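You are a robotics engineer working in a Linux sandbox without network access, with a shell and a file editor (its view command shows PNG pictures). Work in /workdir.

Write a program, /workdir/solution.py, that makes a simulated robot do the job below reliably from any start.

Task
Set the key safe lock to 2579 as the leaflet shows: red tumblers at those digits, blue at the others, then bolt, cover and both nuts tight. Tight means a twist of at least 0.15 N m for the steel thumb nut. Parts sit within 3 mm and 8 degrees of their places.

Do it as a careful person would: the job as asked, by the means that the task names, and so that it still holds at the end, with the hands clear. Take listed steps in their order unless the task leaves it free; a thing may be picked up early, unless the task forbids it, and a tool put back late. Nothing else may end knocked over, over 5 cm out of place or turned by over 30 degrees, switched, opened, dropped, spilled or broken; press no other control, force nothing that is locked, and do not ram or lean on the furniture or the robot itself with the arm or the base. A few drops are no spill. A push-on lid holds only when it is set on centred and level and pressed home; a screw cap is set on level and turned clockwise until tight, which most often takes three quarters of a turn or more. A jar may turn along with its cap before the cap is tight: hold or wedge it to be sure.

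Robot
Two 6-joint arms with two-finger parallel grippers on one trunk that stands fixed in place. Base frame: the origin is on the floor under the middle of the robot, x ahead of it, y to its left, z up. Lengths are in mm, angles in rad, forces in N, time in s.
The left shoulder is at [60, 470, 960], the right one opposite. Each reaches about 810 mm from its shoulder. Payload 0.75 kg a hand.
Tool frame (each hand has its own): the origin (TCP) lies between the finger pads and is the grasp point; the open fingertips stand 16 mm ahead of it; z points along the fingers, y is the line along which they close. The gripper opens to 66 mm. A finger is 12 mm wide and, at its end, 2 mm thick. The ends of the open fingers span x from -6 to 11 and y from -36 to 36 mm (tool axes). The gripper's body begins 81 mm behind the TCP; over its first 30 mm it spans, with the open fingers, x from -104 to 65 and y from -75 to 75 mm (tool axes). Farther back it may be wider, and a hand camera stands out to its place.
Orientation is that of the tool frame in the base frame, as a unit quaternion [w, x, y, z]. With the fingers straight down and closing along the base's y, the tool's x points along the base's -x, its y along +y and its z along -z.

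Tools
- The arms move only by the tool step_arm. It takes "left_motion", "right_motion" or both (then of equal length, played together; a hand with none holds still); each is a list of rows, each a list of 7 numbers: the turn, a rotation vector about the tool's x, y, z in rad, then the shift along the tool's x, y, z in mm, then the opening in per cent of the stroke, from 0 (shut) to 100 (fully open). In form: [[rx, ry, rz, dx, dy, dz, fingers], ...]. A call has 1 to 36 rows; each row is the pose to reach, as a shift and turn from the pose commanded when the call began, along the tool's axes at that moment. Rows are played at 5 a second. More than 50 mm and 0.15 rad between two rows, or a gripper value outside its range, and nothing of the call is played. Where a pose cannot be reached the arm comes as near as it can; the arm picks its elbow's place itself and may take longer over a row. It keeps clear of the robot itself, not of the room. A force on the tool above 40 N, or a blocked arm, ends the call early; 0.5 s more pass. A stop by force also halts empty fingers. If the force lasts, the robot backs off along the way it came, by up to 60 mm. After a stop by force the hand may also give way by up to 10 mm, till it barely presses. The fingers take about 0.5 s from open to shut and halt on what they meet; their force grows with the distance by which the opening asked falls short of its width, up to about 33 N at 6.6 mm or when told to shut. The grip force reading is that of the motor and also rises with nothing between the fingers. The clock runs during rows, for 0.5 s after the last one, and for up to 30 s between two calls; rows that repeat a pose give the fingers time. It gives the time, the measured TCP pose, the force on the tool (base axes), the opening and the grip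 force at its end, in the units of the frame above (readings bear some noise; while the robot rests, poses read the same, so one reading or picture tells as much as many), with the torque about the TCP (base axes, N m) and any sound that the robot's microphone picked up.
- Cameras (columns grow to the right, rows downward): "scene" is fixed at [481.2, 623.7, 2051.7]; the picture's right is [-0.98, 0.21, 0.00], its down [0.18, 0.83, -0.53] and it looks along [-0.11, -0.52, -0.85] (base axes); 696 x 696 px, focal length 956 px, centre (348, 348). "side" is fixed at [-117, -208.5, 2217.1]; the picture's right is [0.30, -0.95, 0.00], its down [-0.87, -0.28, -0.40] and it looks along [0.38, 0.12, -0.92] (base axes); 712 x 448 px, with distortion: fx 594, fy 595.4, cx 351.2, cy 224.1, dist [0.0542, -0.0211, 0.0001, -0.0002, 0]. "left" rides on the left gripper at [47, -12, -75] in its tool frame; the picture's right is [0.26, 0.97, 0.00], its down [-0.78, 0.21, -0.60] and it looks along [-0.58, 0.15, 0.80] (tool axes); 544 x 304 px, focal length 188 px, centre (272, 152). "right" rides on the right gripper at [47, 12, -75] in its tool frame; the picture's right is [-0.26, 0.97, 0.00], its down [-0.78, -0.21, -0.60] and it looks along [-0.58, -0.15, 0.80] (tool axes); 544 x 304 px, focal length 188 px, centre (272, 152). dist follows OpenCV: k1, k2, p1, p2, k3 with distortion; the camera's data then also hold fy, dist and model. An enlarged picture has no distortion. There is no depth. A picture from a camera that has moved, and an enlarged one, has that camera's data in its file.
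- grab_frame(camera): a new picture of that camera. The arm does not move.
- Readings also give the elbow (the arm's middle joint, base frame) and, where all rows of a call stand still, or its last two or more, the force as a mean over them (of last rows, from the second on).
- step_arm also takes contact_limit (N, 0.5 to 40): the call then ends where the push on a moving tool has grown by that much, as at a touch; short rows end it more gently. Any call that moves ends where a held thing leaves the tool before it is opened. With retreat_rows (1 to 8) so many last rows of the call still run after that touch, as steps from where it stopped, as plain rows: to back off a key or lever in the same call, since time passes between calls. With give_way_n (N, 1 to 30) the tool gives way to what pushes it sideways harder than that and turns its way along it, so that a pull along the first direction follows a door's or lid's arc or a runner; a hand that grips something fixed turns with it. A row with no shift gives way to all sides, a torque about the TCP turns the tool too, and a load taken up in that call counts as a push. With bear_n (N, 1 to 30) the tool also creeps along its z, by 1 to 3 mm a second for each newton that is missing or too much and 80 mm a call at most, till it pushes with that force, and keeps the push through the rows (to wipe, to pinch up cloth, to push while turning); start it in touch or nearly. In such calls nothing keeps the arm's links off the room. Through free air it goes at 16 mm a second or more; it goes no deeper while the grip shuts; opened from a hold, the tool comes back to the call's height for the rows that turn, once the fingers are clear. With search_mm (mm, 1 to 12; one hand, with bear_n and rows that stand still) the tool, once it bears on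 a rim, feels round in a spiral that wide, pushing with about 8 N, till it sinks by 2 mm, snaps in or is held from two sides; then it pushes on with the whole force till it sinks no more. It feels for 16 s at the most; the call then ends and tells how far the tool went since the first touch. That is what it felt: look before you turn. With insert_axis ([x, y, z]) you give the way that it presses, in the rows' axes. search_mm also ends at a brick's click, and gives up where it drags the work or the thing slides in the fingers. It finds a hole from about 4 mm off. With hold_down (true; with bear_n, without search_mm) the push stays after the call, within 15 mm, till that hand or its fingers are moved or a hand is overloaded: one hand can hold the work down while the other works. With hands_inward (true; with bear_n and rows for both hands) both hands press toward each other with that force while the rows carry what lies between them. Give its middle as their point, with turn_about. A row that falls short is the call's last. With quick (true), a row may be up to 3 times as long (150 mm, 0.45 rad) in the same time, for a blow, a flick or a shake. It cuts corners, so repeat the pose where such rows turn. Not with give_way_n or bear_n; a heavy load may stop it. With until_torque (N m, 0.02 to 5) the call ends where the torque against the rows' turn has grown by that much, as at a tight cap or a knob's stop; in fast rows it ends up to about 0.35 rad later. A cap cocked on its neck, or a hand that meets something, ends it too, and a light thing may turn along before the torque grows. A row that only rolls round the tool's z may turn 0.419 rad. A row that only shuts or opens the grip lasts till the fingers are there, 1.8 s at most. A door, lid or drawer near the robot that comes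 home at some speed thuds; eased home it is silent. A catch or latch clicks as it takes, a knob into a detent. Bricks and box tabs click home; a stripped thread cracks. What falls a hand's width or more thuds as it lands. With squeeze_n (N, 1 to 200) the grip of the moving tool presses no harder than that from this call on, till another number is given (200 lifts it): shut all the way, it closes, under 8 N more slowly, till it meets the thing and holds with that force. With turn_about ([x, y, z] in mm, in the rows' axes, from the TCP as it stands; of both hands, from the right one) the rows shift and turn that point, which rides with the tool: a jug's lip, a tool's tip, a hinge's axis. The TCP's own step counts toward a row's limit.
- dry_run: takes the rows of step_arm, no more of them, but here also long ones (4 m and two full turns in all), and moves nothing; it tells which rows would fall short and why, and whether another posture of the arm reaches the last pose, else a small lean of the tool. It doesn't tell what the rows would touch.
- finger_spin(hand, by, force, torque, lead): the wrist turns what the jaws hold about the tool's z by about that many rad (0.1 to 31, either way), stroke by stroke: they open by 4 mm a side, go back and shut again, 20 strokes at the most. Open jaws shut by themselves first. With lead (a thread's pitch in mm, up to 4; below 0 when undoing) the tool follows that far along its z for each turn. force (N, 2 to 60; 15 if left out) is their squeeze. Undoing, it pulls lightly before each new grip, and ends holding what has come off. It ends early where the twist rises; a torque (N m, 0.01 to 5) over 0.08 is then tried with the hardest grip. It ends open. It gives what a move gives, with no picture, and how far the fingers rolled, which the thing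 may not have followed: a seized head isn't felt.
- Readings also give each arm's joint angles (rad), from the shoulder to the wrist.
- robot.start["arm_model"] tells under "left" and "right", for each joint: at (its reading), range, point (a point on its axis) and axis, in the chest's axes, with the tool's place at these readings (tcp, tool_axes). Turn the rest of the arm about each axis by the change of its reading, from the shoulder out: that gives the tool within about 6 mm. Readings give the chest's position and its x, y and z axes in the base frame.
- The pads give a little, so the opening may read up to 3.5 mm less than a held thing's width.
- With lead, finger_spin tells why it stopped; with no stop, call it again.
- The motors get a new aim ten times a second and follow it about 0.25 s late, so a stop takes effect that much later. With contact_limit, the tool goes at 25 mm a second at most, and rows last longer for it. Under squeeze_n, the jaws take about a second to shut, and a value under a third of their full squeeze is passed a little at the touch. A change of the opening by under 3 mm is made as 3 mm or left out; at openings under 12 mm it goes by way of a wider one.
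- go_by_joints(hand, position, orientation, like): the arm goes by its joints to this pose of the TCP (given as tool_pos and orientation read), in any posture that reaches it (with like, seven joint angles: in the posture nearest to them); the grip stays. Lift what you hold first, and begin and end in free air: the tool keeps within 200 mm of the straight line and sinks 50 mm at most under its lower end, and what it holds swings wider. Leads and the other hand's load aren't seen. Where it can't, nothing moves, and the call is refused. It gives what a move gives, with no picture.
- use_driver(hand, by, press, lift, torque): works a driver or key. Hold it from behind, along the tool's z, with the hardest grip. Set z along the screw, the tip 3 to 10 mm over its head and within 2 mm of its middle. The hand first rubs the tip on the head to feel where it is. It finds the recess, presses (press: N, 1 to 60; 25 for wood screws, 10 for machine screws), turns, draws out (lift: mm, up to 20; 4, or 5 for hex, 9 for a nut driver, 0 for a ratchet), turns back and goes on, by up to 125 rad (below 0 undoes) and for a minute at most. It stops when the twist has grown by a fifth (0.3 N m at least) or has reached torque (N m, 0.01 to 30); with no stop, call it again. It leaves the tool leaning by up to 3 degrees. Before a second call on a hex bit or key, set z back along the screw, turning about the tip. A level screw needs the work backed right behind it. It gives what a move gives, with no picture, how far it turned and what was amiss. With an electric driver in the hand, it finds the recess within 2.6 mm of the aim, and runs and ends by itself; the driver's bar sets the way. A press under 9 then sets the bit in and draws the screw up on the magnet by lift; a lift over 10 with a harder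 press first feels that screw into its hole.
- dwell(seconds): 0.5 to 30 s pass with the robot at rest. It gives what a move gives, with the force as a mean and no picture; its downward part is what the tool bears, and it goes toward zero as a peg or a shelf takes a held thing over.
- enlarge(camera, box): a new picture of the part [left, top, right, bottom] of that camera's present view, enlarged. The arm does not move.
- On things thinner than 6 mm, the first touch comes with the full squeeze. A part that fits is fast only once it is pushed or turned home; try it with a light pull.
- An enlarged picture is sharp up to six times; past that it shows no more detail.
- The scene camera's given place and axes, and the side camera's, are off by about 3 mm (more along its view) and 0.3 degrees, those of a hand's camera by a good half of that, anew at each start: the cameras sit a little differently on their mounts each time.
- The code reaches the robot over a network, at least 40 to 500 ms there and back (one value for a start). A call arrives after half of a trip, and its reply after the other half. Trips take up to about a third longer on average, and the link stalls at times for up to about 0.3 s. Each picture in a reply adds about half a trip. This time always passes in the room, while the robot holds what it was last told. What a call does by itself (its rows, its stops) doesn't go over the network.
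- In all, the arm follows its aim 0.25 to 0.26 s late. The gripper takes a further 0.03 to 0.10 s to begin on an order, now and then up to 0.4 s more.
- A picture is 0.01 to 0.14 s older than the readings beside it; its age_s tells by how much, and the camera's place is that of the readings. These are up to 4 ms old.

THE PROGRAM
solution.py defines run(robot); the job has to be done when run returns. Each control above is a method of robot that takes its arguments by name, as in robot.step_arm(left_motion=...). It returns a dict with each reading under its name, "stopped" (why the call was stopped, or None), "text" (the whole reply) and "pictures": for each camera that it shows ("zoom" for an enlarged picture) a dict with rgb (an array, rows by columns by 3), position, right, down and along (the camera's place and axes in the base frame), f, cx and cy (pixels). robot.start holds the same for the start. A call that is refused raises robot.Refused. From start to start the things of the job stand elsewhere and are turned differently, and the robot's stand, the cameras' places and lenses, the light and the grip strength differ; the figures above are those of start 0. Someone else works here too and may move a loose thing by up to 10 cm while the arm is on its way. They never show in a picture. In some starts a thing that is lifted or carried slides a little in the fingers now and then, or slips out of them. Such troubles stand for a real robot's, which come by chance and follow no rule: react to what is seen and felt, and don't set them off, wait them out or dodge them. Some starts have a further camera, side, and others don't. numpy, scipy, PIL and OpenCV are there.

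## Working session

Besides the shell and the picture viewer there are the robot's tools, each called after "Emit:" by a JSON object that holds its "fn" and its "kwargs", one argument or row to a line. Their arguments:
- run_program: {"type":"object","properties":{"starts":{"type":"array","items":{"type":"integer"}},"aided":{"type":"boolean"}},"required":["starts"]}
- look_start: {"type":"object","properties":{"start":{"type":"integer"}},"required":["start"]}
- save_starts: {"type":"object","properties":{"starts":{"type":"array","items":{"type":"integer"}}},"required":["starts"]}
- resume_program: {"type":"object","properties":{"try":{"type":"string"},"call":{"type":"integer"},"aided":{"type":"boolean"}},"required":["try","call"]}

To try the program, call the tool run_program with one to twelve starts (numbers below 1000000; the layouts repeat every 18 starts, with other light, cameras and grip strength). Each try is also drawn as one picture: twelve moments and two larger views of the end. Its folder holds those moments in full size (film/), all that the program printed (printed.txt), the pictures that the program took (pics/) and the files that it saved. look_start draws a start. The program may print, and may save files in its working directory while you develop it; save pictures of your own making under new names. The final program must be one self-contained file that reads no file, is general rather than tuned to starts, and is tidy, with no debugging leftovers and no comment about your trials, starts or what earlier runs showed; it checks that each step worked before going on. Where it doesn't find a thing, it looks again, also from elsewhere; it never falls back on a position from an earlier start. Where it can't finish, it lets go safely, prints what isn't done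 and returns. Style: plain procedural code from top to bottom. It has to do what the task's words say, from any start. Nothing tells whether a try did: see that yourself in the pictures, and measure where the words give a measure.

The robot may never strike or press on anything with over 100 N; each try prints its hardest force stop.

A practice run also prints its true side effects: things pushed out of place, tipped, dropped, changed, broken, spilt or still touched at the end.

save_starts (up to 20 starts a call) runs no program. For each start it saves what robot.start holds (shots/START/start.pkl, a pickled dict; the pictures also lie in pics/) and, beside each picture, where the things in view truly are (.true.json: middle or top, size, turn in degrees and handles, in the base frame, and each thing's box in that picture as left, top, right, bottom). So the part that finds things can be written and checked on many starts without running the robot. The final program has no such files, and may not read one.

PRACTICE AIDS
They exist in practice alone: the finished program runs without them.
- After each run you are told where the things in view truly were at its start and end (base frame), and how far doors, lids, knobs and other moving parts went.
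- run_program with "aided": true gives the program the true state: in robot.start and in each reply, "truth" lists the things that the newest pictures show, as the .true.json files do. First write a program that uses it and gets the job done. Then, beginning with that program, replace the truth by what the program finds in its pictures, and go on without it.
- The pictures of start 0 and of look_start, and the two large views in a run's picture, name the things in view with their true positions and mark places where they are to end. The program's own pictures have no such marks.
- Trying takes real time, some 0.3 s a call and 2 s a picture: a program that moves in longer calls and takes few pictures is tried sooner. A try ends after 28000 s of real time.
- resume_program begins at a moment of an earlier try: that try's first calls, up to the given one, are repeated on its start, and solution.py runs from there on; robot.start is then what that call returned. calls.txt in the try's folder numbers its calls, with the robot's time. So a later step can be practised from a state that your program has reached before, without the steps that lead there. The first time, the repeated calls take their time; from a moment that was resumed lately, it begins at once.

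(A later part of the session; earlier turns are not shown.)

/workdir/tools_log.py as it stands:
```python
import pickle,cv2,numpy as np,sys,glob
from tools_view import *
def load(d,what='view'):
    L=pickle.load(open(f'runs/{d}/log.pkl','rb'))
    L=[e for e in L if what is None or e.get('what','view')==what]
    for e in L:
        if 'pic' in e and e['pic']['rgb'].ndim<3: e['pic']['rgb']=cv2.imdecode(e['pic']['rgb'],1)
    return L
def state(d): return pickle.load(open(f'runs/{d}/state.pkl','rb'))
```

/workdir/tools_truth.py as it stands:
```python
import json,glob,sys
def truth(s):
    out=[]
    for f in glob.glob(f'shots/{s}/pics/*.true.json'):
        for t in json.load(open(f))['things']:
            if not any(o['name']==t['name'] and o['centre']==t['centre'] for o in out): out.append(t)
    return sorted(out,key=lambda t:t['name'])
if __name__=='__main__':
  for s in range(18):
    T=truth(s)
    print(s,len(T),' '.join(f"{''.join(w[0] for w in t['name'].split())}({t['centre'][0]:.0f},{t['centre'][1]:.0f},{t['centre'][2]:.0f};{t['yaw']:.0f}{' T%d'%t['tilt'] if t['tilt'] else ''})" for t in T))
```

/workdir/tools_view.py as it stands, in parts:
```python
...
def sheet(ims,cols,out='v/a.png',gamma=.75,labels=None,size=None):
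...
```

```bash
cd /workdir && cat src/50_plan.py src/60_handle.py
```

```text
# ---------------------------------------------------------------- choosing grasps

SIXTEENTHS = np.array([pose(rotation=turn(Z * np.pi * index / 8)) for index in range(16)])
FLIP = pose(rotation=turn(X * np.pi))
FINGER_PLAY = 9.0               # by so much the fingers open wider than the part


def grips_for(part):
    """Rows of a closing direction, the width across it, and the height at which the fingers end."""
    if part.kind in ("cover", "nut"):
        return [(X, 12, 12)] if part.kind == "cover" else [(Y, 22, -4)]
    sizes = 2 * BOXES[part.kind][0][1]
    grips = [(Y, sizes[1], 6), (X, sizes[0], 6)]
    return grips if part.frame[2, 2] > 0.9 else grips + [(Y, sizes[1], -6), (X, sizes[0], -6), (Z, sizes[2], 0)]


def grasps_for(part):
    """All ways to hold a part: by either hand, pitched about the closing direction, deep or shallow."""
    upright = part.frame[2, 2] > 0.9
    pitches = np.arange(-50, 51, 5) if upright else np.arange(-180, 180, 7.5)
    grasps = []
    for hand, (closing, width, height), pitch, short in product(SIDE, grips_for(part), pitches, (0, 2.5)):
        if cell.arms[hand].ready and not (short and upright):
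            ahead = -X if closing is Z else -Z
            rotation = turn(closing * np.radians(pitch)) @ np.column_stack([np.cross(closing, ahead), closing, ahead])
            ends = TIP * [part.kind != "nut", 1, 1] + short * Z
            grasps.append(SimpleNamespace(hand=hand, tool=pose(height * Z - rotation @ ends, rotation), width=width,
                                          short=short))
    return grasps


def alike_poses(kind, frame):
    """The poses in which the part looks the same."""
    return frame @ (SIXTEENTHS if kind == "nut" else SIXTEENTHS[::8])


def best_posture(kind, frame, grasp, bodies, care=1.0):
    """The cost of holding the part in this pose, and the best of its alike poses to do it in."""
    best, variants = (np.inf, frame), alike_poses(kind, frame)
    for variant, tool in zip(variants, variants @ grasp.tool):
        if tool[2, 2] > -0.4 or abs(tool[2, 1]) > 0.5 or np.linalg.norm(
                tool[:3, 3] - HAND * tool[:3, 2] - shoulder(grasp.hand)) > UPPER_ARM + FOREARM + 20:
            continue
        joints = (joints_for if bodies else joints_as_read)(grasp.hand, tool)
        spare = slack(joints) if bodies else max(0.02, slack(joints) + 0.1) * (slack(joints) > -0.1)
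        if spare < 0.02:
            continue
        cost = 1 + 2 * care * np.arccos(min(1, -tool[2, 2])) ** 2 + 0.03 / spare + 0.2 * grasp.short
        if bodies and cost < best[0]:
            points, room = hand_points(grasp.width + FINGER_PLAY)
            gap = min(clearance(true_tool(grasp.hand, raised(grasp.hand, joints, lift)), points, room, bodies, 12)
                      for lift in (0, 6, 13, 22, 35))
            cost += 4 / gap - 4 / 12 if gap > 0.8 else np.inf
        if cost < best[0]:
            best = cost, variant
    return best


def staging_poses(part):
    """Poses on free spots of the bench in which a part can be put down to be taken anew."""
    local = mapped(inverse(cell.door.frame), [thing.frame[:3, 3] for thing in things_of(*COUNTS)])
    spots = bench_places((min(-60, max(-95, local[:, 0].min())), 130), (-230, 300), 12)
    reach = np.linalg.norm(BOXES[part.kind][0][1][:2])
    gaps = np.min([distance_to_body(body, spots + 10 * Z) for body in obstacles(part)[1:]], axis=0) - reach
    chosen = []
    for index in np.argsort(-np.minimum(gaps, 40) + 0.05 * spots[:, 0]):
        if gaps[index] > 12 and all(np.linalg.norm(spots[index] - other) > 45 for other in chosen):
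            chosen.append(spots[index])
    rests = [np.eye(3)] if part.frame[2, 2] > 0.9 else RESTS[part.kind]
    yaws = [0] if part.kind == "nut" else np.arange(0, 2 * np.pi, np.pi / 6)
    return [frame.astype(float) for rest in rests for frame in poses_at(
        np.array(chosen[:12]).reshape(-1, 3) + Z * (np.abs(rest[2]) @ BOXES[part.kind][0][1]),
        yaws[:6 if rest[2, 2] > 0.9 else 12], rest)]


def cheapest_route(part, frames):
    """The first move on the cheapest way from frames[0] to frames[1], by way of the other frames."""
    grasps, bodies, count = grasps_for(part), obstacles(part), len(frames)
    care = {"nut": 60.0, "cover": 10.0}.get(part.kind, 5.0)

    def rate(index, grasp, bodies):
        return best_posture(part.kind, frames[index], grasp, bodies, care if index == 1 else 1.0)

    graph, checked = np.zeros((count + len(grasps),) * 2), {}
    ways = np.array([grasp.tool[:3, 2] for grasp in grasps])
    for index, frame in enumerate(frames):
        for node in np.flatnonzero(np.minimum(ways @ frame[2, :3], ways @ (frame[2, :3] * [-1, -1, 1])) < -0.4):
            graph[index, count + node] = rate(index, grasps[node], bodies if index < 2 else [])[0]
    links_left = csr_matrix(np.where(np.isinf(graph), 0, graph))
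    while True:
        costs, before = dijkstra(links_left, directed=False, indices=1, return_predecessors=True)
        if np.isinf(costs[0]):
            return None
        route = [0]
        while route[-1] != 1:
            route.append(before[route[-1]])
        links = [tuple(sorted(link)) for link in zip(route, route[1:])]
        if all(link in checked for link in links):
            return SimpleNamespace(cost=costs[0], grasp=grasps[route[1] - count], start=checked[links[0]],
                                   end=frames[route[2]], final=route[2] == 1)
        for index, node in links:
            links_left[index, node], checked[index, node] = rate(index, grasps[node - count], bodies)


def plan_move(part, goal):
    """How to take the part, and where to: straight to its goal, or first to a better place on the bench."""
    direct = cheapest_route(part, [part.frame, goal])
    if direct and direct.cost < 5:
        return direct
    return cheapest_route(part, [part.frame, goal] + staging_poses(part))


# ---------------------------------------------------------------- looking closely

NOTCH = {"red": 4.5, "blue": -4.5}              # height of the notch on a tumbler that is the right way up


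def nearest_alike(kind, frame, wanted):
    return max(alike_poses(kind, frame), key=lambda variant: (variant[:3, :3] * wanted[:3, :3]).sum())


def underside(kind, frame):
    """The point under a part's middle, level with its lowest corner."""
    return frame[:3, 3] - Z * (np.abs(frame[2, :3]) @ BOXES[kind][0][1])


def close_view(hand, kind, frame, margin):
    return take(hand, mapped(frame, CORNERS * (BOXES[kind][0][1] + margin)))


def notch_sign(view, kind, frame):
    """How much more clearly a tumbler shows its notch where it should than where it would if upside down."""
    eye = mapped(inverse(frame), view.frame[:3, 3])
    if abs(unit(eye)[1]) < 0.2:
        return 0.0
    clearness = []
    for height in (NOTCH[kind], -NOTCH[kind]):
        points = np.array([[[x, 4 * np.sign(eye[1]), height + z] for x in np.arange(-4, 5)]
                           for z in np.arange(-3.5, 3.6, 0.25)])
        pixels, depth = project(view, mapped(frame, points))
        if in_sight(view, pixels, depth).mean() < 0.8:
            return 0.0
        profile = np.median(np.log(sample(view.rgb, pixels) + 15), axis=1)
        clearness.append(np.linalg.norm(profile[7:-7] - (profile[:-14] + profile[14:]) / 2, axis=1).max())
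    return clearness[0] - clearness[1]


def find_in_view(view, part):
    """Find a loose part anew in a close view. Returns whether it is still about where it was."""
    hide_behind(view, obstacles(part))
    step = 3.0 if part.kind == "cover" else 1.5
    places = underside(part.kind, part.frame) + grid(*[np.arange(-9, 9.1, step)] * 2, 0)
    frames = np.array([part.frame, *resting_poses([view], part.kind, places, step)])
    match = best_matches([view], part.kind, frames, 0.6 * step, 6, 1.2)[0]
    trace("look", part.kind, match.score, match.share, match.frame[:3, 3] - part.frame[:3, 3], match.frame[2, :3])
    if match.score < 0.1 or match.share < 0.55:
        return False
    turned_over = part.kind in RESTS and match.frame[:3, 2] @ part.frame[:3, 2] < -0.3
    part.frame = nearest_alike(part.kind, match.frame @ FLIP if turned_over else match.frame, part.frame)
    if part.kind in NOTCH:
        part.notch += notch_sign(view, part.kind, part.frame)
        trace("notch", part.notch)
        if part.notch < (-0.12 if part.frame[2, 2] > 0.9 else 0):
            part.frame, part.notch = part.frame @ FLIP, -part.notch
    return True


def read_notch(part):
    """Look at a lying tumbler from several sides until it is clear which end is its top."""
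    hand = nearer_hand(part.frame[:3, 3])
    for view in tour(hand, mapped(part.frame, CORNERS * (TUMBLER + 12)), 170, 5):
        if find_in_view(view, part) and part.notch > 0.15:
            return


def measure_hold(hand):
    """Measure how the part sits in the fingers, for it may have slid. Returns whether it was made out."""
    arm = cell.arms[hand]
    tool, part = tool_now(hand), arm.held
    if arm.opening < arm.width - 4.5:
        return False
    view = close_view(hand, part.kind, tool @ arm.hold, 6)
    hide_behind(view, obstacles(part))
    fits = []
    for doubt in (1.0, 4.0):
        fits.append(locate([view], part.kind, tool @ arm.hold, tool @ pose(TIP),
                           [doubt, 0.3, doubt, 0.015, 0.05 * doubt, 0.015], 0.3 + 0.3 * doubt))
        trace("hold", fits[-1].share, fits[-1].length, fits[-1].change * [1, 1, 1, 1e3, 1e3, 1e3], arm.opening)
        if fits[-1].share > 0.8:
            break
    found = max(fits, key=lambda result: result.share)
    if found.share > 0.55:
        arm.hold = inverse(tool) @ found.frame
    return found.share > 0.55


def door_as_seen(hand, place):
    """The door's pose as the hand's camera sees it round a place, from where the arm stands now."""
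    arm = cell.arms[hand]
    view = take(hand, place + CORNERS * [50, 50, 0])
    load = [thing(arm.held.kind, tool_now(hand) @ arm.hold)] if arm.held else []
    hide_behind(view, obstacles(arm.held, cell.door) + bodies_of([cell.door])[2:] + bodies_of(load), 1.5)
    found = locate([view], "door", cell.door.frame, pose(place), [1.5, 1.5, 1.5, 0.008, 0.008, 0.008], 1.0)
    trace("door", found.share, found.length, found.change * [1, 1, 1, 1e3, 1e3, 1e3])
    return found.frame if found.share > 0.6 and found.length > 60 else None


# ---------------------------------------------------------------- taking a part

def lift(hand, height=45):
    cell.arms[hand].shaken = False
    return glide(hand, raised(hand, cell.arms[hand].aim, height), 6)


def let_go(hand):
    arm = cell.arms[hand]
    arm.held.frame, arm.held = tool_now(hand) @ arm.hold, None
    set_fingers(hand, arm.width + FINGER_PLAY - 2)
    lift(hand)


def grasp_part(part, move):
    """Go down round the part, shut the fingers and lift it. Returns whether the fingers hold something."""
    hand, grasp = move.grasp.hand, move.grasp
    arm, tool = cell.arms[hand], nearest_alike(part.kind, part.frame, move.start) @ grasp.tool
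    set_fingers(hand, grasp.width + FINGER_PLAY)
    settle(hand, tool, TIP, 20, 0.9)
    if on_target(hand, tool, TIP, 2) and lower(hand, TIP, mapped(tool, TIP)[2], 10) < 3:
        set_fingers(hand, 0)
        offset = change_between(tool, tool_now(hand))
        trace("shut", offset * [1, 1, 1, 1e3, 1e3, 1e3], arm.opening)
        arm.held, arm.width, arm.hold = part, grasp.width, inverse(nudged(grasp.tool, offset * [1, 0, 1, 0, 1, 0]))
        if abs(arm.opening + 1 - grasp.width) > 2.5:
            let_go(hand)
            return False
    lift(hand)
    return arm.held is part


def pick(part, goal):
    """Look at the part and take it. Returns the move that it is taken for, if the fingers shut on it."""
    if part.kind in NOTCH and part.frame[2, 2] < 0.9 and part.notch < 0.15:
        read_notch(part)
    for _ in range(4):
        move = plan_move(part, goal)
        if not move:
            return None
        hand = move.grasp.hand
        trace("plan", part.kind, hand, move.grasp.width, move.cost, move.final, part.frame[:3, 3] - cell.door.frame[:3, 3], move.end[:3, 3] - cell.door.frame[:3, 3])
        if not (travel(hand, raised(hand, joints_for(hand, move.start @ move.grasp.tool), 40))
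                and set_fingers(hand, 50) and find_in_view(close_view(hand, part.kind, part.frame, 12), part)):
            return None
        change = change_between(move.start, nearest_alike(part.kind, part.frame, move.start))
        if np.linalg.norm(change[:3]) < 5 and np.linalg.norm(change[3:]) < 0.2:
            return move if grasp_part(part, move) else None
    return None


# ---------------------------------------------------------------- setting a part down

def posture_for(hand, frame):
    """The cost of bringing the held part to a pose, and the best of its alike poses for that."""
    arm = cell.arms[hand]
    grasp = SimpleNamespace(hand=hand, tool=inverse(arm.hold), width=arm.width, short=0)
    return best_posture(arm.held.kind, frame, grasp, obstacles(arm.held))


def carry(hand, frame, height):
    """Bring the held part to a height above a pose. Returns whether it arrived in the fingers."""
    arm = cell.arms[hand]
    goal = raised(hand, joints_for(hand, frame @ inverse(arm.hold)), height)
    return any(arm.opening > arm.width - 4.5 and travel(hand, goal) for _ in range(3))


def set_on_bench(hand, wanted=None):
    """Put the held part down in the wanted pose or, failing that, on any free spot of the bench."""
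    arm = cell.arms[hand]
    part = arm.held
    cost, end = (np.inf, None) if wanted is None else posture_for(hand, wanted)
    if np.isinf(cost):
        cost, end = min((posture_for(hand, frame) for frame in [part.frame, *staging_poses(part)]),
                        key=lambda option: option[0])
    if carry(hand, end, 25):
        measure_hold(hand)
        tool = end @ inverse(arm.hold)
        foot = mapped(inverse(tool), underside(part.kind, end))
        settle(hand, tool, foot, 15, 1.5)
        lower(hand, foot, underside(part.kind, end)[2] - 3, 6)
    let_go(hand)
    part.frame = shifted(part.frame, Z * (underside(part.kind, end) - underside(part.kind, part.frame)))


def work_in(hand, foot, height):
    """Press the held part down lightly, shaking it where it sticks. Returns how much of the way is left."""
    arm = cell.arms[hand]
    for strength in (0.5, 0.7, 0.9):
        if lower(hand, foot, height, 8) < 2.5:
            break
        play(hand, [arm.aim + DITHER * strength * size for size in FADING])
    return height_of(hand, foot) - height


def line_up(hand, seat, depth):
    """Hold the part just above the way into its seat (a pose on the door), steering by the hand's camera.
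    Returns the part's lowest point in the tool frame and the height of the way in."""
    arm = cell.arms[hand]
    kind = arm.held.kind
    for look in range(5):
        door = measure_hold(hand) and door_as_seen(hand, mapped(cell.door.frame, seat[:3, 3] * [1, 1, 0]))
        if door is None or door is False:
            return None
        entry = shifted(door @ seat, depth * Z)
        tool = entry @ inverse(arm.hold)
        foot = mapped(inverse(tool), underside(kind, entry))
        trace("error", landing_error(hand, arm.joints, tool, foot) * [1, 1, 1e3, 1e3, 1e3])
        if arm.shaken and on_target(hand, tool, foot, 0.6 + 0.1 * look):
            return foot, underside(kind, entry)[2]
        settle(hand, tool, foot, 10, 0.5)
    return None


def insert(hand, goal, depth):
    """Bring the held part down into or onto its seat. Returns how far it went in; it stays in the fingers."""
    arm = cell.arms[hand]
    cost, end = posture_for(hand, goal)
    if np.isinf(cost) or not carry(hand, end, depth + 20):
        return 0
    for _ in range(3):
        lined_up = line_up(hand, inverse(cell.door.frame) @ end, depth)
        if not lined_up:
            break
        foot, rim = lined_up
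        entered = depth - work_in(hand, foot, rim - depth)
        trace("entered", entered)
        if entered > 0.4 * depth:
            return entered
        lift(hand, 22)
    return 0
```

```bash
cd /workdir && cat runs/015_start11/trace.txt; cat runs/015_start11/printed.txt; cat show.py; cat dev.py
```

```text
[364 0s] CHECKPOINT cover
[364 0s] plan cover right 12 2.08 True [  32.07 -253.73  -17.53] [ 0.07 11.    8.  ]
[368 670s] look cover -0.46 0.05 [-0.72  0.12 -0.35] [0. 0. 1.]
[380 700s] found cover 0.62 [ -43.67 -289.4   -18.07] [-0. -0.  1.]
[380 700s] CHECKPOINT cover
[380 700s] plan cover right 12 2.1 True [ -43.67 -289.4   -18.07] [ 0.07 11.    8.  ]
[384 710s] look cover 0.45 0.46 [-0.48  1.77  2.17] [-0. -0.  1.]
[395 736s] found cover 0.69 [ -43.57 -289.17  -17.94] [-0. -0.  1.]
[395 736s] CHECKPOINT cover
[395 736s] plan cover right 12 2.1 True [ -43.57 -289.17  -17.94] [ 0.07 11.    8.  ]
[399 748s] look cover 0.44 0.83 [-0.24 -0.61  0.34] [ 0.   -0.01  1.  ]
[401 753s] settle 0 False [ 0.4   2.24  9.75 -6.2   3.66] -0.8 [-3.37  0.11  0.3  -8.16 -0.34  1.33]
[402 755s] settle 1 True [ 1.46  0.65 -0.95 -8.97 -4.08] -0.7 [-3.37  0.11  0.3  -8.1   2.41 -2.72]
[403 758s] settle 2 True [-0.58  0.08 -1.98 -0.95  4.17] -0.8 [-3.37  0.11  0.3  -9.37  1.63  1.05]
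[403 758s] lower 19.2 0.1 [ 322.62 -496.37] [-1.2, 1.7, 0.5]
[404 759s] lower 12.9 1.4 [ 322.31 -495.95] [-6.1, -1.7, -0.2]
[405 760s] lower 5.8 2.1 [ 321.6  -495.81] [-3.6, -0.7, 1.9]
[406 762s] lower 2.0 2.0 [ 321.34 -495.38] [-2.0, -0.6, 5.0]
[407 762s] lower 1.0 2.4 [ 321.28 -495.47] [-0.2, 1.2, 5.7]
[408 763s] lower -1.3 1.2 [ 321.05 -495.63] [-4.2, 0.8, 3.0]
[409 764s] shut [0.62 0.42 1.73 1.96 4.34 1.55] 13.3
[411 767s] hold 0.91 274.92 [ -0.18  -0.18  -0.29 -11.24  -4.38  -0.35] 13.3
[414 772s] hold 0.74 203.04 [  0.08  -0.27   2.24  43.11  83.28 -11.94] 13.3
[414 772s] hold 0.93 264.82 [ 2.39  0.03  5.76 -4.84  7.28 -1.32] 13.3
[415 772s] door 1.0 84.91 [ 0.27 -0.   -0.03  0.19 -0.04  1.67]
[415 772s] error [  0.12  -1.39  54.22 -57.37  -2.96]
[416 776s] settle 0 False [  2.71  -1.92 -10.27  -4.33  -4.47] -0.5 [-2.31 -3.83  4.96 -3.07 -1.99 -1.18]
[417 779s] settle 1 True [ 0.35 -0.79 -5.63  5.2  -1.62] -0.7 [-2.31 -3.83  4.96 -0.81 -2.58 -2.35]
[418 781s] settle 2 True [-0.57 -0.28 -5.56  7.94 -1.58] -0.8 [-2.31 -3.83  4.96  0.1  -4.61 -4.  ]
[419 784s] settle 3 True [-0.18  0.16 -3.92  6.29  1.19] -0.9 [-2.31 -3.83  4.96 -0.39 -4.73 -3.18]
[420 784s] hold 0.88 248.93 [ 0.04  0.05 -0.2  -3.57  1.71 -0.18] 13.3
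[421 784s] door 1.0 44.48 [ 0.65 -0.   -0.11  0.73 -0.13  4.46]
calls 421 time 783.9
from dev import *
import sys
d=sys.argv[1]; ns=list(map(int,sys.argv[2:]))
A=load(d,None); ims=[];lab=[]
try: restore(d)
except Exception: pass
for e in A:
    if e['what']=='view' and abs(e['n']) in map(abs,ns):
        if e['cam'] in SIDE: cell.arms[e['cam']].errors=e['errors']
        v=view_at(e); F=[f for f in A if f['what']=='fit' and f['n']==e['n']]
        ims.append(overlay(v,[(f['kind'],f['frame']) for f in F] if e['n'] in ns else [],dim=False)); lab.append('%d %s'%(e['n'],e['tag']))
sheet(ims,3,labels=lab)
import glob,pickle,cv2,numpy as np
for f in sorted(glob.glob('/workdir/src/*.py')): exec(compile(open(f).read(),f,'exec'))
from tools_view import sheet
from tools_log import load
def fresh():
    cell.wood={c:(175,130,68) for c in ("left","right","scene")}
    cell.arms={h:SimpleNamespace(errors=np.zeros(21),grip=66,joints=np.zeros(6),opening=66,sightings=[],finger_ends=None) for h in SIDE}
def view_of(e):
    if e['cam'] in SIDE: a=cell.arms[e['cam']]; a.joints=e['joints']; a.opening=e['opening']
    return as_view(e['cam'],e['pic'])
def overlay(view,items,s=1,dim=True):
    im=view.rgb.copy()
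    if dim: im[view.depth<1]=im[view.depth<1]*.7+[0,30,30]
    im=cv2.resize(np.clip(im,0,255).astype(np.uint8),None,fx=s,fy=s,interpolation=cv2.INTER_CUBIC)
    for edges,frame in items:
        if isinstance(edges,str): edges=EDGES[edges]
        p,_,_,o=facing(view,edges,frame)
        if not len(p): continue
        uv,d=project(view,mapped(frame,p)); ok=in_sight(view,uv[None],d[None])[0]
        for (u,v),k,oo in zip(uv,ok,o):
            if abs(u)<2000 and abs(v)<2000: cv2.circle(im,(int((u*s-.5)*16),int((v*s-.5)*16)),12,((0,255,0) if oo else (255,255,255)) if k else (255,0,255),-1,cv2.LINE_AA,4)
    return im
fresh()
def plot(panels,out='v/a.png',W=1700,H=190,marks=None):
    im=np.full((H*len(panels),W,3),255,np.uint8)
    for k,series in enumerate(panels):
        cv2.line(im,(0,k*H+H//2),(W,k*H+H//2),(200,200,200)); cv2.line(im,(0,k*H),(W,k*H),(0,0,0))
        for i,(y,c) in enumerate(zip(series,[(200,0,0),(0,0,220),(0,150,0)])):
            y=np.array(y,float); m=np.abs(y).max()+1e-9
            P=np.c_[np.linspace(60,W-10,len(y)),k*H+H/2-y/m*(H/2-6)].astype(np.int32)
            cv2.polylines(im,[P],False,c,1,cv2.LINE_AA)
            for p in P: cv2.circle(im,tuple(p),2,c,-1)
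            cv2.putText(im,'%.3g'%m,(2,k*H+15+15*i),0,.45,c,1,cv2.LINE_AA)
            for j,t in (marks or {}).items(): cv2.putText(im,t,(int(P[j,0]),k*H+H-4),0,.45,(0,0,0),1,cv2.LINE_AA)
    cv2.imwrite(out,im)
from tools_log import state
from tools_truth import truth as _truth
np.set_printoptions(precision=2,suppress=True,linewidth=170)
NAMES={'red tumbler':'red','blue tumbler':'blue','brass latch bolt':'bolt','black lock cover':'cover','steel thumb nut':'nut','tumbler block':'block','key tray':'tray','key safe door':'door'}
DOORS={0:(423,-146),1:(373,-196),2:(373,-96),3:(373,-96),4:(423,-46),5:(473,4),6:(373,-146),7:(373,-146),16:(373,-146),8:(373,4),9:(373,-196),10:(373,-196),11:(373,-196),12:(373,-196),13:(473,-96),14:(423,-146),15:(423,-296),17:(473,-146)}
def true_frame(t):
    k=NAMES[t['name']]; c=np.array(t['centre'],float); yaw=np.radians(t['yaw'])
    if k=='door': return pose([c[0],c[1],933])
    if k=='cover': return pose([c[0],c[1],c[2]-7],turn(Z*(yaw+np.pi/2)))
    if k in('block','tray'): return pose([c[0],c[1],912.5 if k=='block' else 927],turn(Z*(yaw+np.pi/2)))
    if k=='nut': return pose([c[0],c[1],c[2]+.5])
    if k in('red','blue') and c[2]<910: return pose(c,turn(Z*(yaw))@ON_WIDE_FACE)
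    if k in('red','blue') and c[2]<912: return pose(c,turn(Z*(yaw+np.pi/2))@ON_NARROW_FACE)
    return pose(c,turn(Z*(yaw+np.pi/2)))
def true_things(s,door=None):
    M=np.eye(4) if door is None else door@inverse(pose([*DOORS[s%18],933]))
    return [thing(NAMES[t['name']],M@true_frame(t)) for t in _truth(s%18) if t['name'] in NAMES and t['name']!='key safe door']
def restore(d):
    for k,v in state(d).items(): setattr(cell,k,v)
def view_at(e):
    a=cell.arms.get(e['cam'])
    if a: keep=a.joints,a.opening; a.joints,a.opening=e['joints'],e['opening']
    v=as_view(e['cam'],e['pic']); v.id=e['n']
    if a: a.joints,a.opening=keep
    return v
```

View /workdir/runs/015_start11/film.png

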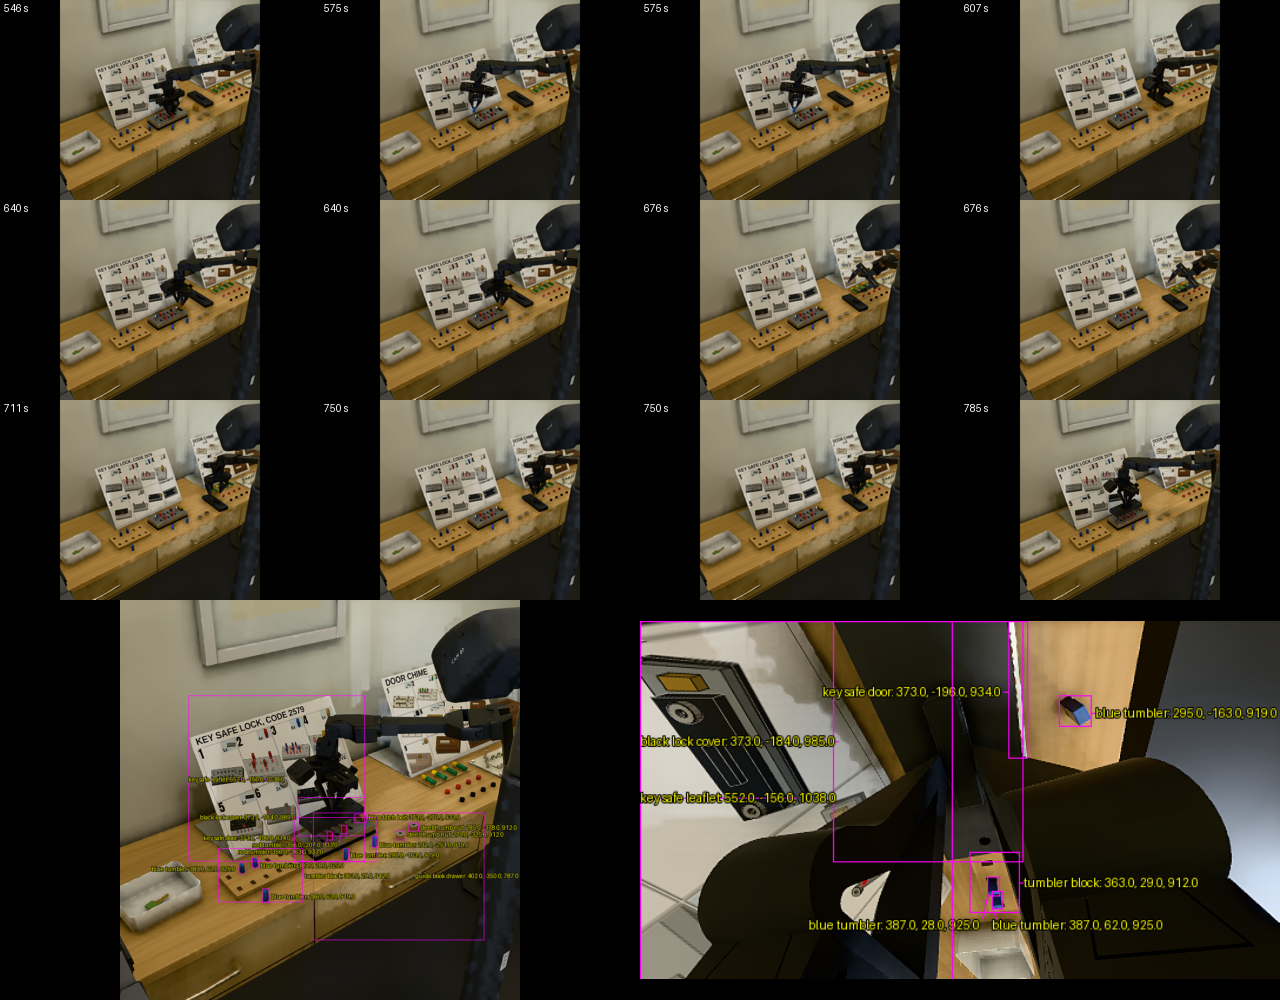

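```bash
cd /workdir && python show.py runs/015_start11 384 399 411 414 415 421 -411 -414 -421
```

```text
Traceback (most recent call last):
  File "/workdir/show.py", line 4, in <module>
    A=load(d,None); ims=[];lab=[]
  File "/workdir/tools_log.py", line 4, in load
    L=pickle.load(open(f'runs/{d}/log.pkl','rb'))
                  ~~~~^^^^^^^^^^^^^^^^^^^^^^^^^^
FileNotFoundError: [Errno 2] No such file or directory: 'runs/runs/015_start11/log.pkl'
```

View /workdir/v/a.png

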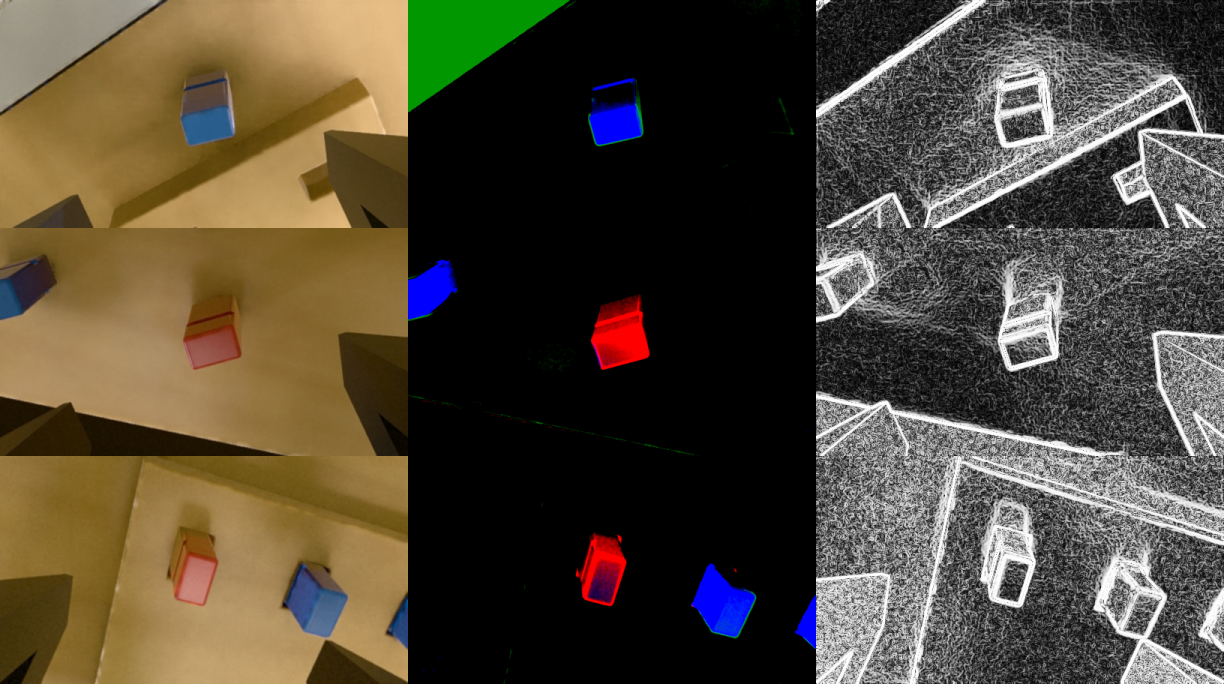

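```bash
cd /workdir && cat tools_view.py tools_log.py tools_truth.py; python show.py 015_start11 384 399 411 414 415 421
```

```text
import pickle,sys,numpy as np,cv2
from PIL import Image
def sheet(ims,cols,out='v/a.png',gamma=.75,labels=None,size=None):
    if size: ims=[cv2.resize(i,size,interpolation=cv2.INTER_AREA) for i in ims]
    H=max(i.shape[0] for i in ims);W=max(i.shape[1] for i in ims)
    rows=(len(ims)+cols-1)//cols
    c=np.zeros((rows*H,cols*W,3),np.uint8)
    for k,i in enumerate(ims):
        i=np.ascontiguousarray((255*(i/255.)**gamma).astype(np.uint8))
        if labels: cv2.putText(i,str(labels[k]),(4,16),0,.55,(255,255,0),1,cv2.LINE_AA)
        c[k//cols*H:k//cols*H+i.shape[0],k%cols*W:k%cols*W+i.shape[1]]=i
    Image.fromarray(c).save(out)
def proj(p,X):
    d=np.array(X,float)-p['position']
    return np.stack([p['cx']+p['f']*(d@p['right'])/(d@p['along']),p['cy']+p['f']*(d@p['down'])/(d@p['along'])],-1)
def unproj(p,uv,z):
    uv=np.array(uv,float)
    d=p['along']+((uv[...,:1]-p['cx'])*p['right']+(uv[...,1:]-p['cy'])*p['down'])/p['f']
    return p['position']+d*((z-p['position'][2])/d[...,2:])
def rect(p,c,z,hx,hy,s=8):
    # image: columns = -y, rows = -x
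    ys=c[1]+hy-(np.arange(int(2*hy*s))+.5)/s; xs=c[0]+hx-(np.arange(int(2*hx*s))+.5)/s
    X=np.stack(np.broadcast_arrays(xs[:,None],ys[None,:],z),-1)
    uv=(proj(p,X)-.5).astype(np.float32)
    return cv2.remap(p['rgb'],uv[...,0],uv[...,1],cv2.INTER_CUBIC)
import pickle,cv2,numpy as np,sys,glob
from tools_view import *
def load(d,what='view'):
    L=pickle.load(open(f'runs/{d}/log.pkl','rb'))
    L=[e for e in L if what is None or e.get('what','view')==what]
    for e in L:
        if 'pic' in e and e['pic']['rgb'].ndim<3: e['pic']['rgb']=cv2.imdecode(e['pic']['rgb'],1)
    return L
def state(d): return pickle.load(open(f'runs/{d}/state.pkl','rb'))
import json,glob,sys
def truth(s):
    out=[]
    for f in glob.glob(f'shots/{s}/pics/*.true.json'):
        for t in json.load(open(f))['things']:
            if not any(o['name']==t['name'] and o['centre']==t['centre'] for o in out): out.append(t)
    return sorted(out,key=lambda t:t['name'])
if __name__=='__main__':
  for s in range(18):
    T=truth(s)
    print(s,len(T),' '.join(f"{''.join(w[0] for w in t['name'].split())}({t['centre'][0]:.0f},{t['centre'][1]:.0f},{t['centre'][2]:.0f};{t['yaw']:.0f}{' T%d'%t['tilt'] if t['tilt'] else ''})" for t in T))
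```

View /workdir/v/a.png

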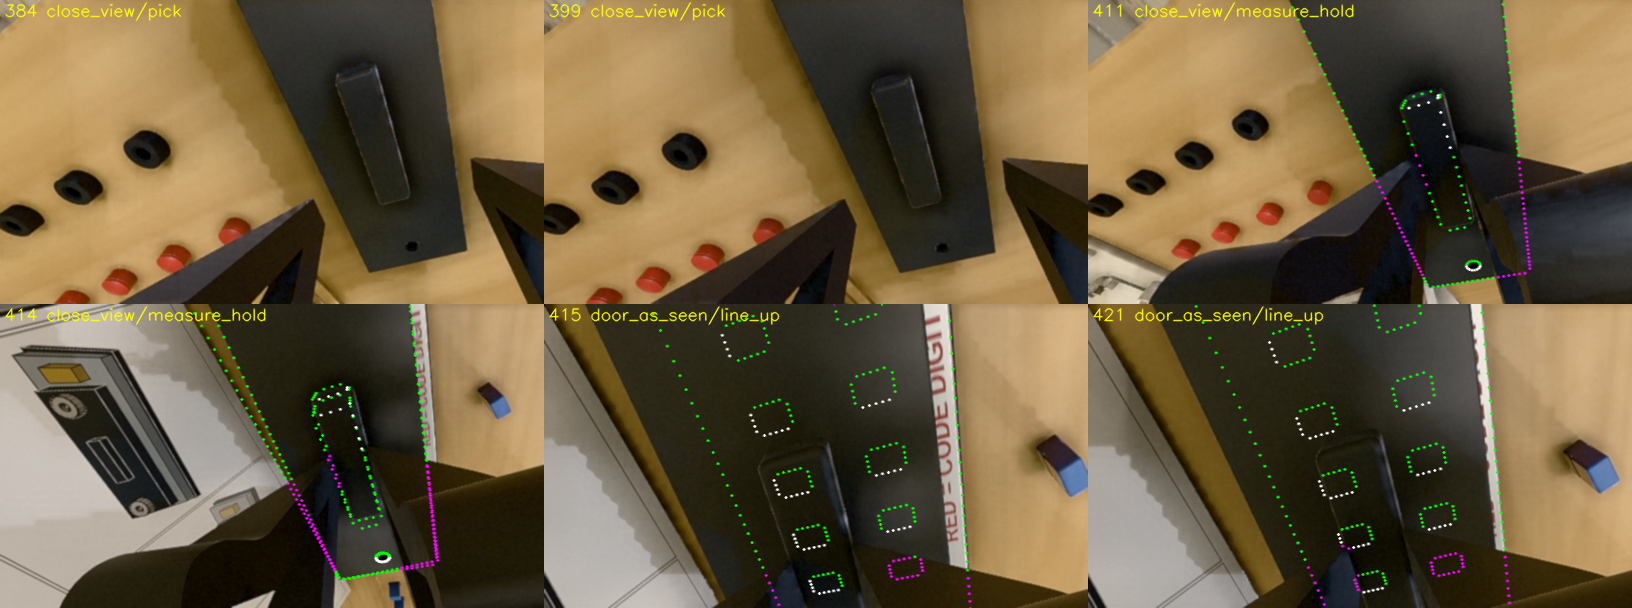

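```bash
cd /workdir && grep -h " door " runs/01[234]_start11/trace.txt; grep -h "hold" runs/01[234]_start11/trace.txt | head -50
```

```text
[98 236s] door 0.86 339 [ 0.37 -0.2  -0.26 10.24 -5.07  2.08]
[102 242s] door 0.79 292 [ 0.12 -0.5  -0.14 11.56 -5.23 -0.  ]
[108 248s] door 0.82 263 [ 0.51 -0.64 -0.04  6.99 -9.25 -0.83]
[108 248s] in door [ -0.64  -1.18  -3.84  37.86 -22.15  -1.09]
[126 277s] door 0.89 288 [ 0.46 -0.24 -0.59  6.08 -3.26  2.52]
[136 299s] door 0.88 258 [ 0.28 -0.77 -0.47 13.14 -4.36 -0.09]
[141 308s] door 0.88 254 [ 0.19  0.05 -0.74  5.46 -0.03  1.73]
[145 314s] door 0.88 255 [ 0.03 -0.68 -0.34 13.19 -5.31 -1.31]
[154 333s] door 0.87 250 [ 0.24 -0.77 -0.5  15.09 -6.08 -1.48]
[168 345s] door 0.87 221 [ 0.32 -0.7  -0.53  8.83 -3.8   1.11]
[168 345s] in door [ -0.15  -0.23 -14.81  13.82 -25.7    2.54]
[189 379s] door 0.93 365 [ 0.28 -0.71  0.11  4.1  -4.89 -1.84]
[198 399s] door 0.92 310 [ 0.11 -0.63 -0.19  7.7  -3.24  1.12]
[211 410s] door 0.9 299 [ 0.37 -0.92 -0.05 11.47  0.28  3.47]
[211 410s] in door [ -0.12  -0.6  -15.16  30.94 -21.36  -5.28]
[261 511s] door 0.9 475 [-0.28 -0.23 -0.13 -4.86 -4.28 -0.12]
[271 532s] door 0.93 444 [-0.2  -0.11 -0.18 -4.79 -4.93 -0.63]
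[284 544s] door 0.91 340 [-0.11 -0.22 -0.2  -3.78 -2.48  0.01]
[284 544s] in door [  0.21   0.24 -14.77 -18.35  41.84  -5.91]
[304 578s] door 0.96 251 [ 0.18  0.26 -0.12 -4.11 -4.42 -0.47]
[312 595s] door 0.97 249 [ 0.08  0.3  -0.1  -4.13 -4.24  1.92]
[321 614s] door 0.97 246 [ 0.1   0.43 -0.22 -8.26 -4.12  3.26]
[327 619s] door 0.87 189 [ 0.33  0.92 -0.09 -2.26 -3.28 -0.15]
[327 619s] in door [ 0.54 -0.26 -2.35 -1.43 -5.08  0.91]
[304 578s] door 0.99 255 [ 0.06  0.42  0.39 -3.78 -2.6  -1.08]
[307 582s] door 0.95 240 [ 0.2   0.38  0.13 -2.89 -2.62  2.41]
[321 594s] door 0.88 169 [ 0.63  1.1  -0.16 -0.75 -0.38 -0.11]
[321 594s] in door [  0.12  -0.66 -13.82 -10.83  15.69   0.8 ]
[341 629s] door 0.97 188 [ 0.12 -0.53 -0.44  1.19  0.92  0.36]
[350 648s] door 1.0 178 [ 0.51 -0.53 -0.45  2.83  0.27  0.58]
[362 658s] door 0.96 133 [ 0.48 -0.62 -0.21  5.37  0.6   1.14]
[362 658s] in door [  0.04   0.11 -13.98 100.91 -26.08   1.72]
[95 233s] hold 1.0 49 [-0.55 -0.04  0.1   3.3   5.23 -1.6 ] 10.9
[97 236s] hold 1.0 52 [ 0.03 -0.04 -0.07 -0.23  0.44 -1.61] 10.9
[101 242s] hold 0.93 48 [ 0.11  0.04 -0.17 -3.04  0.85 -1.37] 10.9
[107 248s] hold 0.75 25 [ 0.15  0.1  -0.22 -5.04 34.72  6.59] 10.9
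[123 273s] hold 1.0 59 [-0.28  0.04  0.61  3.78  0.54  2.3 ] 10.9
[125 277s] hold 0.9 56 [ 0.34  0.02  0.28  4.41 -3.4   0.59] 10.9
[135 299s] hold 0.88 54 [ 0.03  0.02 -0.02 -3.69  1.21 -1.06] 10.9
[140 308s] hold 0.87 54 [ 0.02 -0.03 -0.17 -3.52  2.67  3.36] 10.9
[144 314s] hold 0.9 56 [ 0.01 -0.02 -0.03 -1.04  0.01  1.12] 10.9
[153 333s] hold 0.86 53 [-0.01 -0.    0.01  0.25 -0.12  0.77] 10.9
[167 345s] hold 0.94 18 [ 0.05  0.03  0.04  0.02 -5.92 -0.92] 10.9
[185 373s] hold 0.96 52 [-0.26 -0.01 -0.64 -5.8   0.17  4.6 ] 10.9
[188 379s] hold 0.96 52 [-0.04  0.03  0.03  3.15 -0.4   2.49] 10.9
[197 399s] hold 0.89 48 [ 0.06  0.03 -0.09 -1.23  1.84  0.95] 10.9
[210 410s] hold 0.77 12 [ 0.01  0.   -0.02  0.37 -2.89 -0.7 ] 10.9
[229 446s] hold 0.95 44 [ -0.39  -0.08  -0.88  -1.3  -21.31  -1.85] 7.0
[231 449s] hold 0.97 44 [-0.26  0.05  0.15 -4.49 12.84 -0.28] 7.0
[257 502s] hold 0.98 50 [-0.63 -0.11 -0.08 11.01 12.06 -0.67] 7.0
[260 511s] hold 1.0 56 [ 0.4   0.16  0.56 -4.76 -9.45  1.53] 7.0
[270 532s] hold 0.96 54 [ 0.02 -0.04  0.08 -5.2  -1.17  3.52] 7.0
[283 544s] hold 1.0 19 [ 0.05 -0.01  0.12  0.16 19.87  0.44] 7.0
[300 570s] hold 0.94 53 [ -0.26  -0.25   0.32  12.34 -21.52 -17.47] 11.0
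[303 578s] hold 0.94 54 [-0.26  0.03  0.47  6.3   8.79 -8.32] 11.0
[311 595s] hold 0.89 51 [ 0.01  0.07  0.03 -4.39 -0.73  2.34] 10.9
[320 614s] hold 0.98 56 [-0.03  0.04  0.05 -0.71  1.15  2.97] 10.9
[326 619s] hold 1.0 42 [ 0.05  0.06 -0.04 -0.16  6.53  0.43] 10.9
[300 570s] hold 0.91 47 [ -0.08  -0.12   0.8    3.94 -11.47 -13.11] 10.9
[303 578s] hold 1.0 56 [-0.19 -0.06  0.38  2.3   6.36 -7.69] 10.9
[306 582s] hold 0.96 52 [-0.05 -0.01  0.09 -1.13 -0.44 -0.36] 10.9
[320 594s] hold 1.0 18 [-0.04  0.    0.1  -0.44 13.75  1.16] 10.9
[338 626s] hold 1.0 126 [-0.29  0.03 -0.07 -2.15 -5.87 -5.67] 29.2
[340 629s] hold 0.87 108 [-0.07 -0.02  0.05 -2.24  5.54 -1.24] 29.2
[349 648s] hold 0.99 124 [ 0.11  0.09 -0.19  4.   -3.56 -0.  ] 29.2
[361 658s] hold 1.0 68 [-0.17 -0.02  0.54 -0.51 75.72 -1.35] 29.2
```

```bash
cd /workdir && python - <<'E'
from dev import *
import json,glob
for f in glob.glob('shots/11/pics/*scene*.true.json'):
    for t in json.load(open(f))['things']: print({k:v for k,v in t.items() if k!='box'})
A=load('015_start11',None)
ims=[e['pic']['rgb'] for e in A if e['what']=='view']
print([(e['n'],e['tag']) for e in A if e['what']=='view'])
sheet(ims[:12],3,gamma=.55)
E
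```

```text
{'name': 'blue tumbler', 'centre': [358.0, -75.0, 919.0], 'size': [8.0, 12.0, 28.0], 'yaw': -107.0, 'tilt': 0, 'foot_top_z': [905.0, 933.0]}
{'name': 'red tumbler', 'centre': [387.0, 98.0, 925.0], 'size': [8.0, 12.0, 28.0], 'yaw': -90.0, 'tilt': 0, 'foot_top_z': [911.0, 939.0]}
{'name': 'blue tumbler', 'centre': [292.0, -251.0, 919.0], 'size': [8.0, 12.0, 28.0], 'yaw': 118.0, 'tilt': 0, 'foot_top_z': [905.0, 933.0]}
{'name': 'blue tumbler', 'centre': [286.0, 63.0, 919.0], 'size': [8.0, 12.0, 28.0], 'yaw': -154.0, 'tilt': 0, 'foot_top_z': [905.0, 933.0]}
{'name': 'red tumbler', 'centre': [285.0, -32.0, 919.0], 'size': [8.0, 12.0, 28.0], 'yaw': 84.0, 'tilt': 0, 'foot_top_z': [905.0, 933.0]}
{'name': 'blue tumbler', 'centre': [387.0, 64.0, 925.0], 'size': [8.0, 12.0, 28.0], 'yaw': -90.0, 'tilt': 0, 'foot_top_z': [911.0, 939.0]}
{'name': 'red tumbler', 'centre': [297.0, -57.0, 919.0], 'size': [8.0, 12.0, 28.0], 'yaw': -91.0, 'tilt': 0, 'foot_top_z': [905.0, 933.0]}
{'name': 'blue tumbler', 'centre': [295.0, -163.0, 919.0], 'size': [8.0, 12.0, 28.0], 'yaw': -155.0, 'tilt': 0, 'foot_top_z': [905.0, 933.0]}
{'name': 'red tumbler', 'centre': [287.0, 14.0, 919.0], 'size': [8.0, 12.0, 28.0], 'yaw': -151.0, 'tilt': 0, 'foot_top_z': [905.0, 933.0]}
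{'name': 'blue tumbler', 'centre': [387.0, 30.0, 925.0], 'size': [8.0, 12.0, 28.0], 'yaw': -90.0, 'tilt': 0, 'foot_top_z': [911.0, 939.0]}
{'name': 'brass latch bolt', 'centre': [350.0, -364.0, 919.0], 'size': [14.0, 30.0, 28.0], 'yaw': -80.0, 'tilt': 0, 'foot_top_z': [905.0, 933.0]}
{'name': 'black lock cover', 'centre': [407.0, -450.0, 920.0], 'size': [154.0, 58.0, 30.0], 'yaw': 177.0, 'tilt': 0, 'foot_top_z': [905.0, 935.0]}
{'name': 'steel thumb nut', 'centre': [279.0, -325.0, 912.0], 'size': [23.0, 22.0, 15.0], 'yaw': -145.0, 'tilt': 0, 'foot_top_z': [905.0, 920.0]}
{'name': 'steel thumb nut', 'centre': [285.0, -378.0, 912.0], 'size': [23.0, 22.0, 15.0], 'yaw': -126.0, 'tilt': 0, 'foot_top_z': [905.0, 920.0]}
{'name': 'tumbler block', 'centre': [363.0, 30.0, 912.0], 'size': [170.0, 86.0, 15.0], 'yaw': -90.0, 'tilt': 0, 'foot_top_z': [905.0, 920.0]}
{'name': 'key safe door', 'centre': [373.0, -196.0, 934.0], 'size': [192.0, 88.0, 59.0], 'yaw': -90.0, 'tilt': 0, 'foot_top_z': [905.0, 964.0]}
[(368, 'close_view/pick'), (371, 'tour/survey'), (373, 'tour/survey'), (377, 'tour/survey'), (380, 'tour/survey'), (384, 'close_view/pick'), (387, 'tour/survey'), (389, 'tour/survey'), (392, 'tour/survey'), (395, 'tour/survey'), (399, 'close_view/pick'), (411, 'close_view/measure_hold'), (414, 'close_view/measure_hold'), (415, 'door_as_seen/line_up'), (420, 'close_view/measure_hold'), (421, 'door_as_seen/line_up')]
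```

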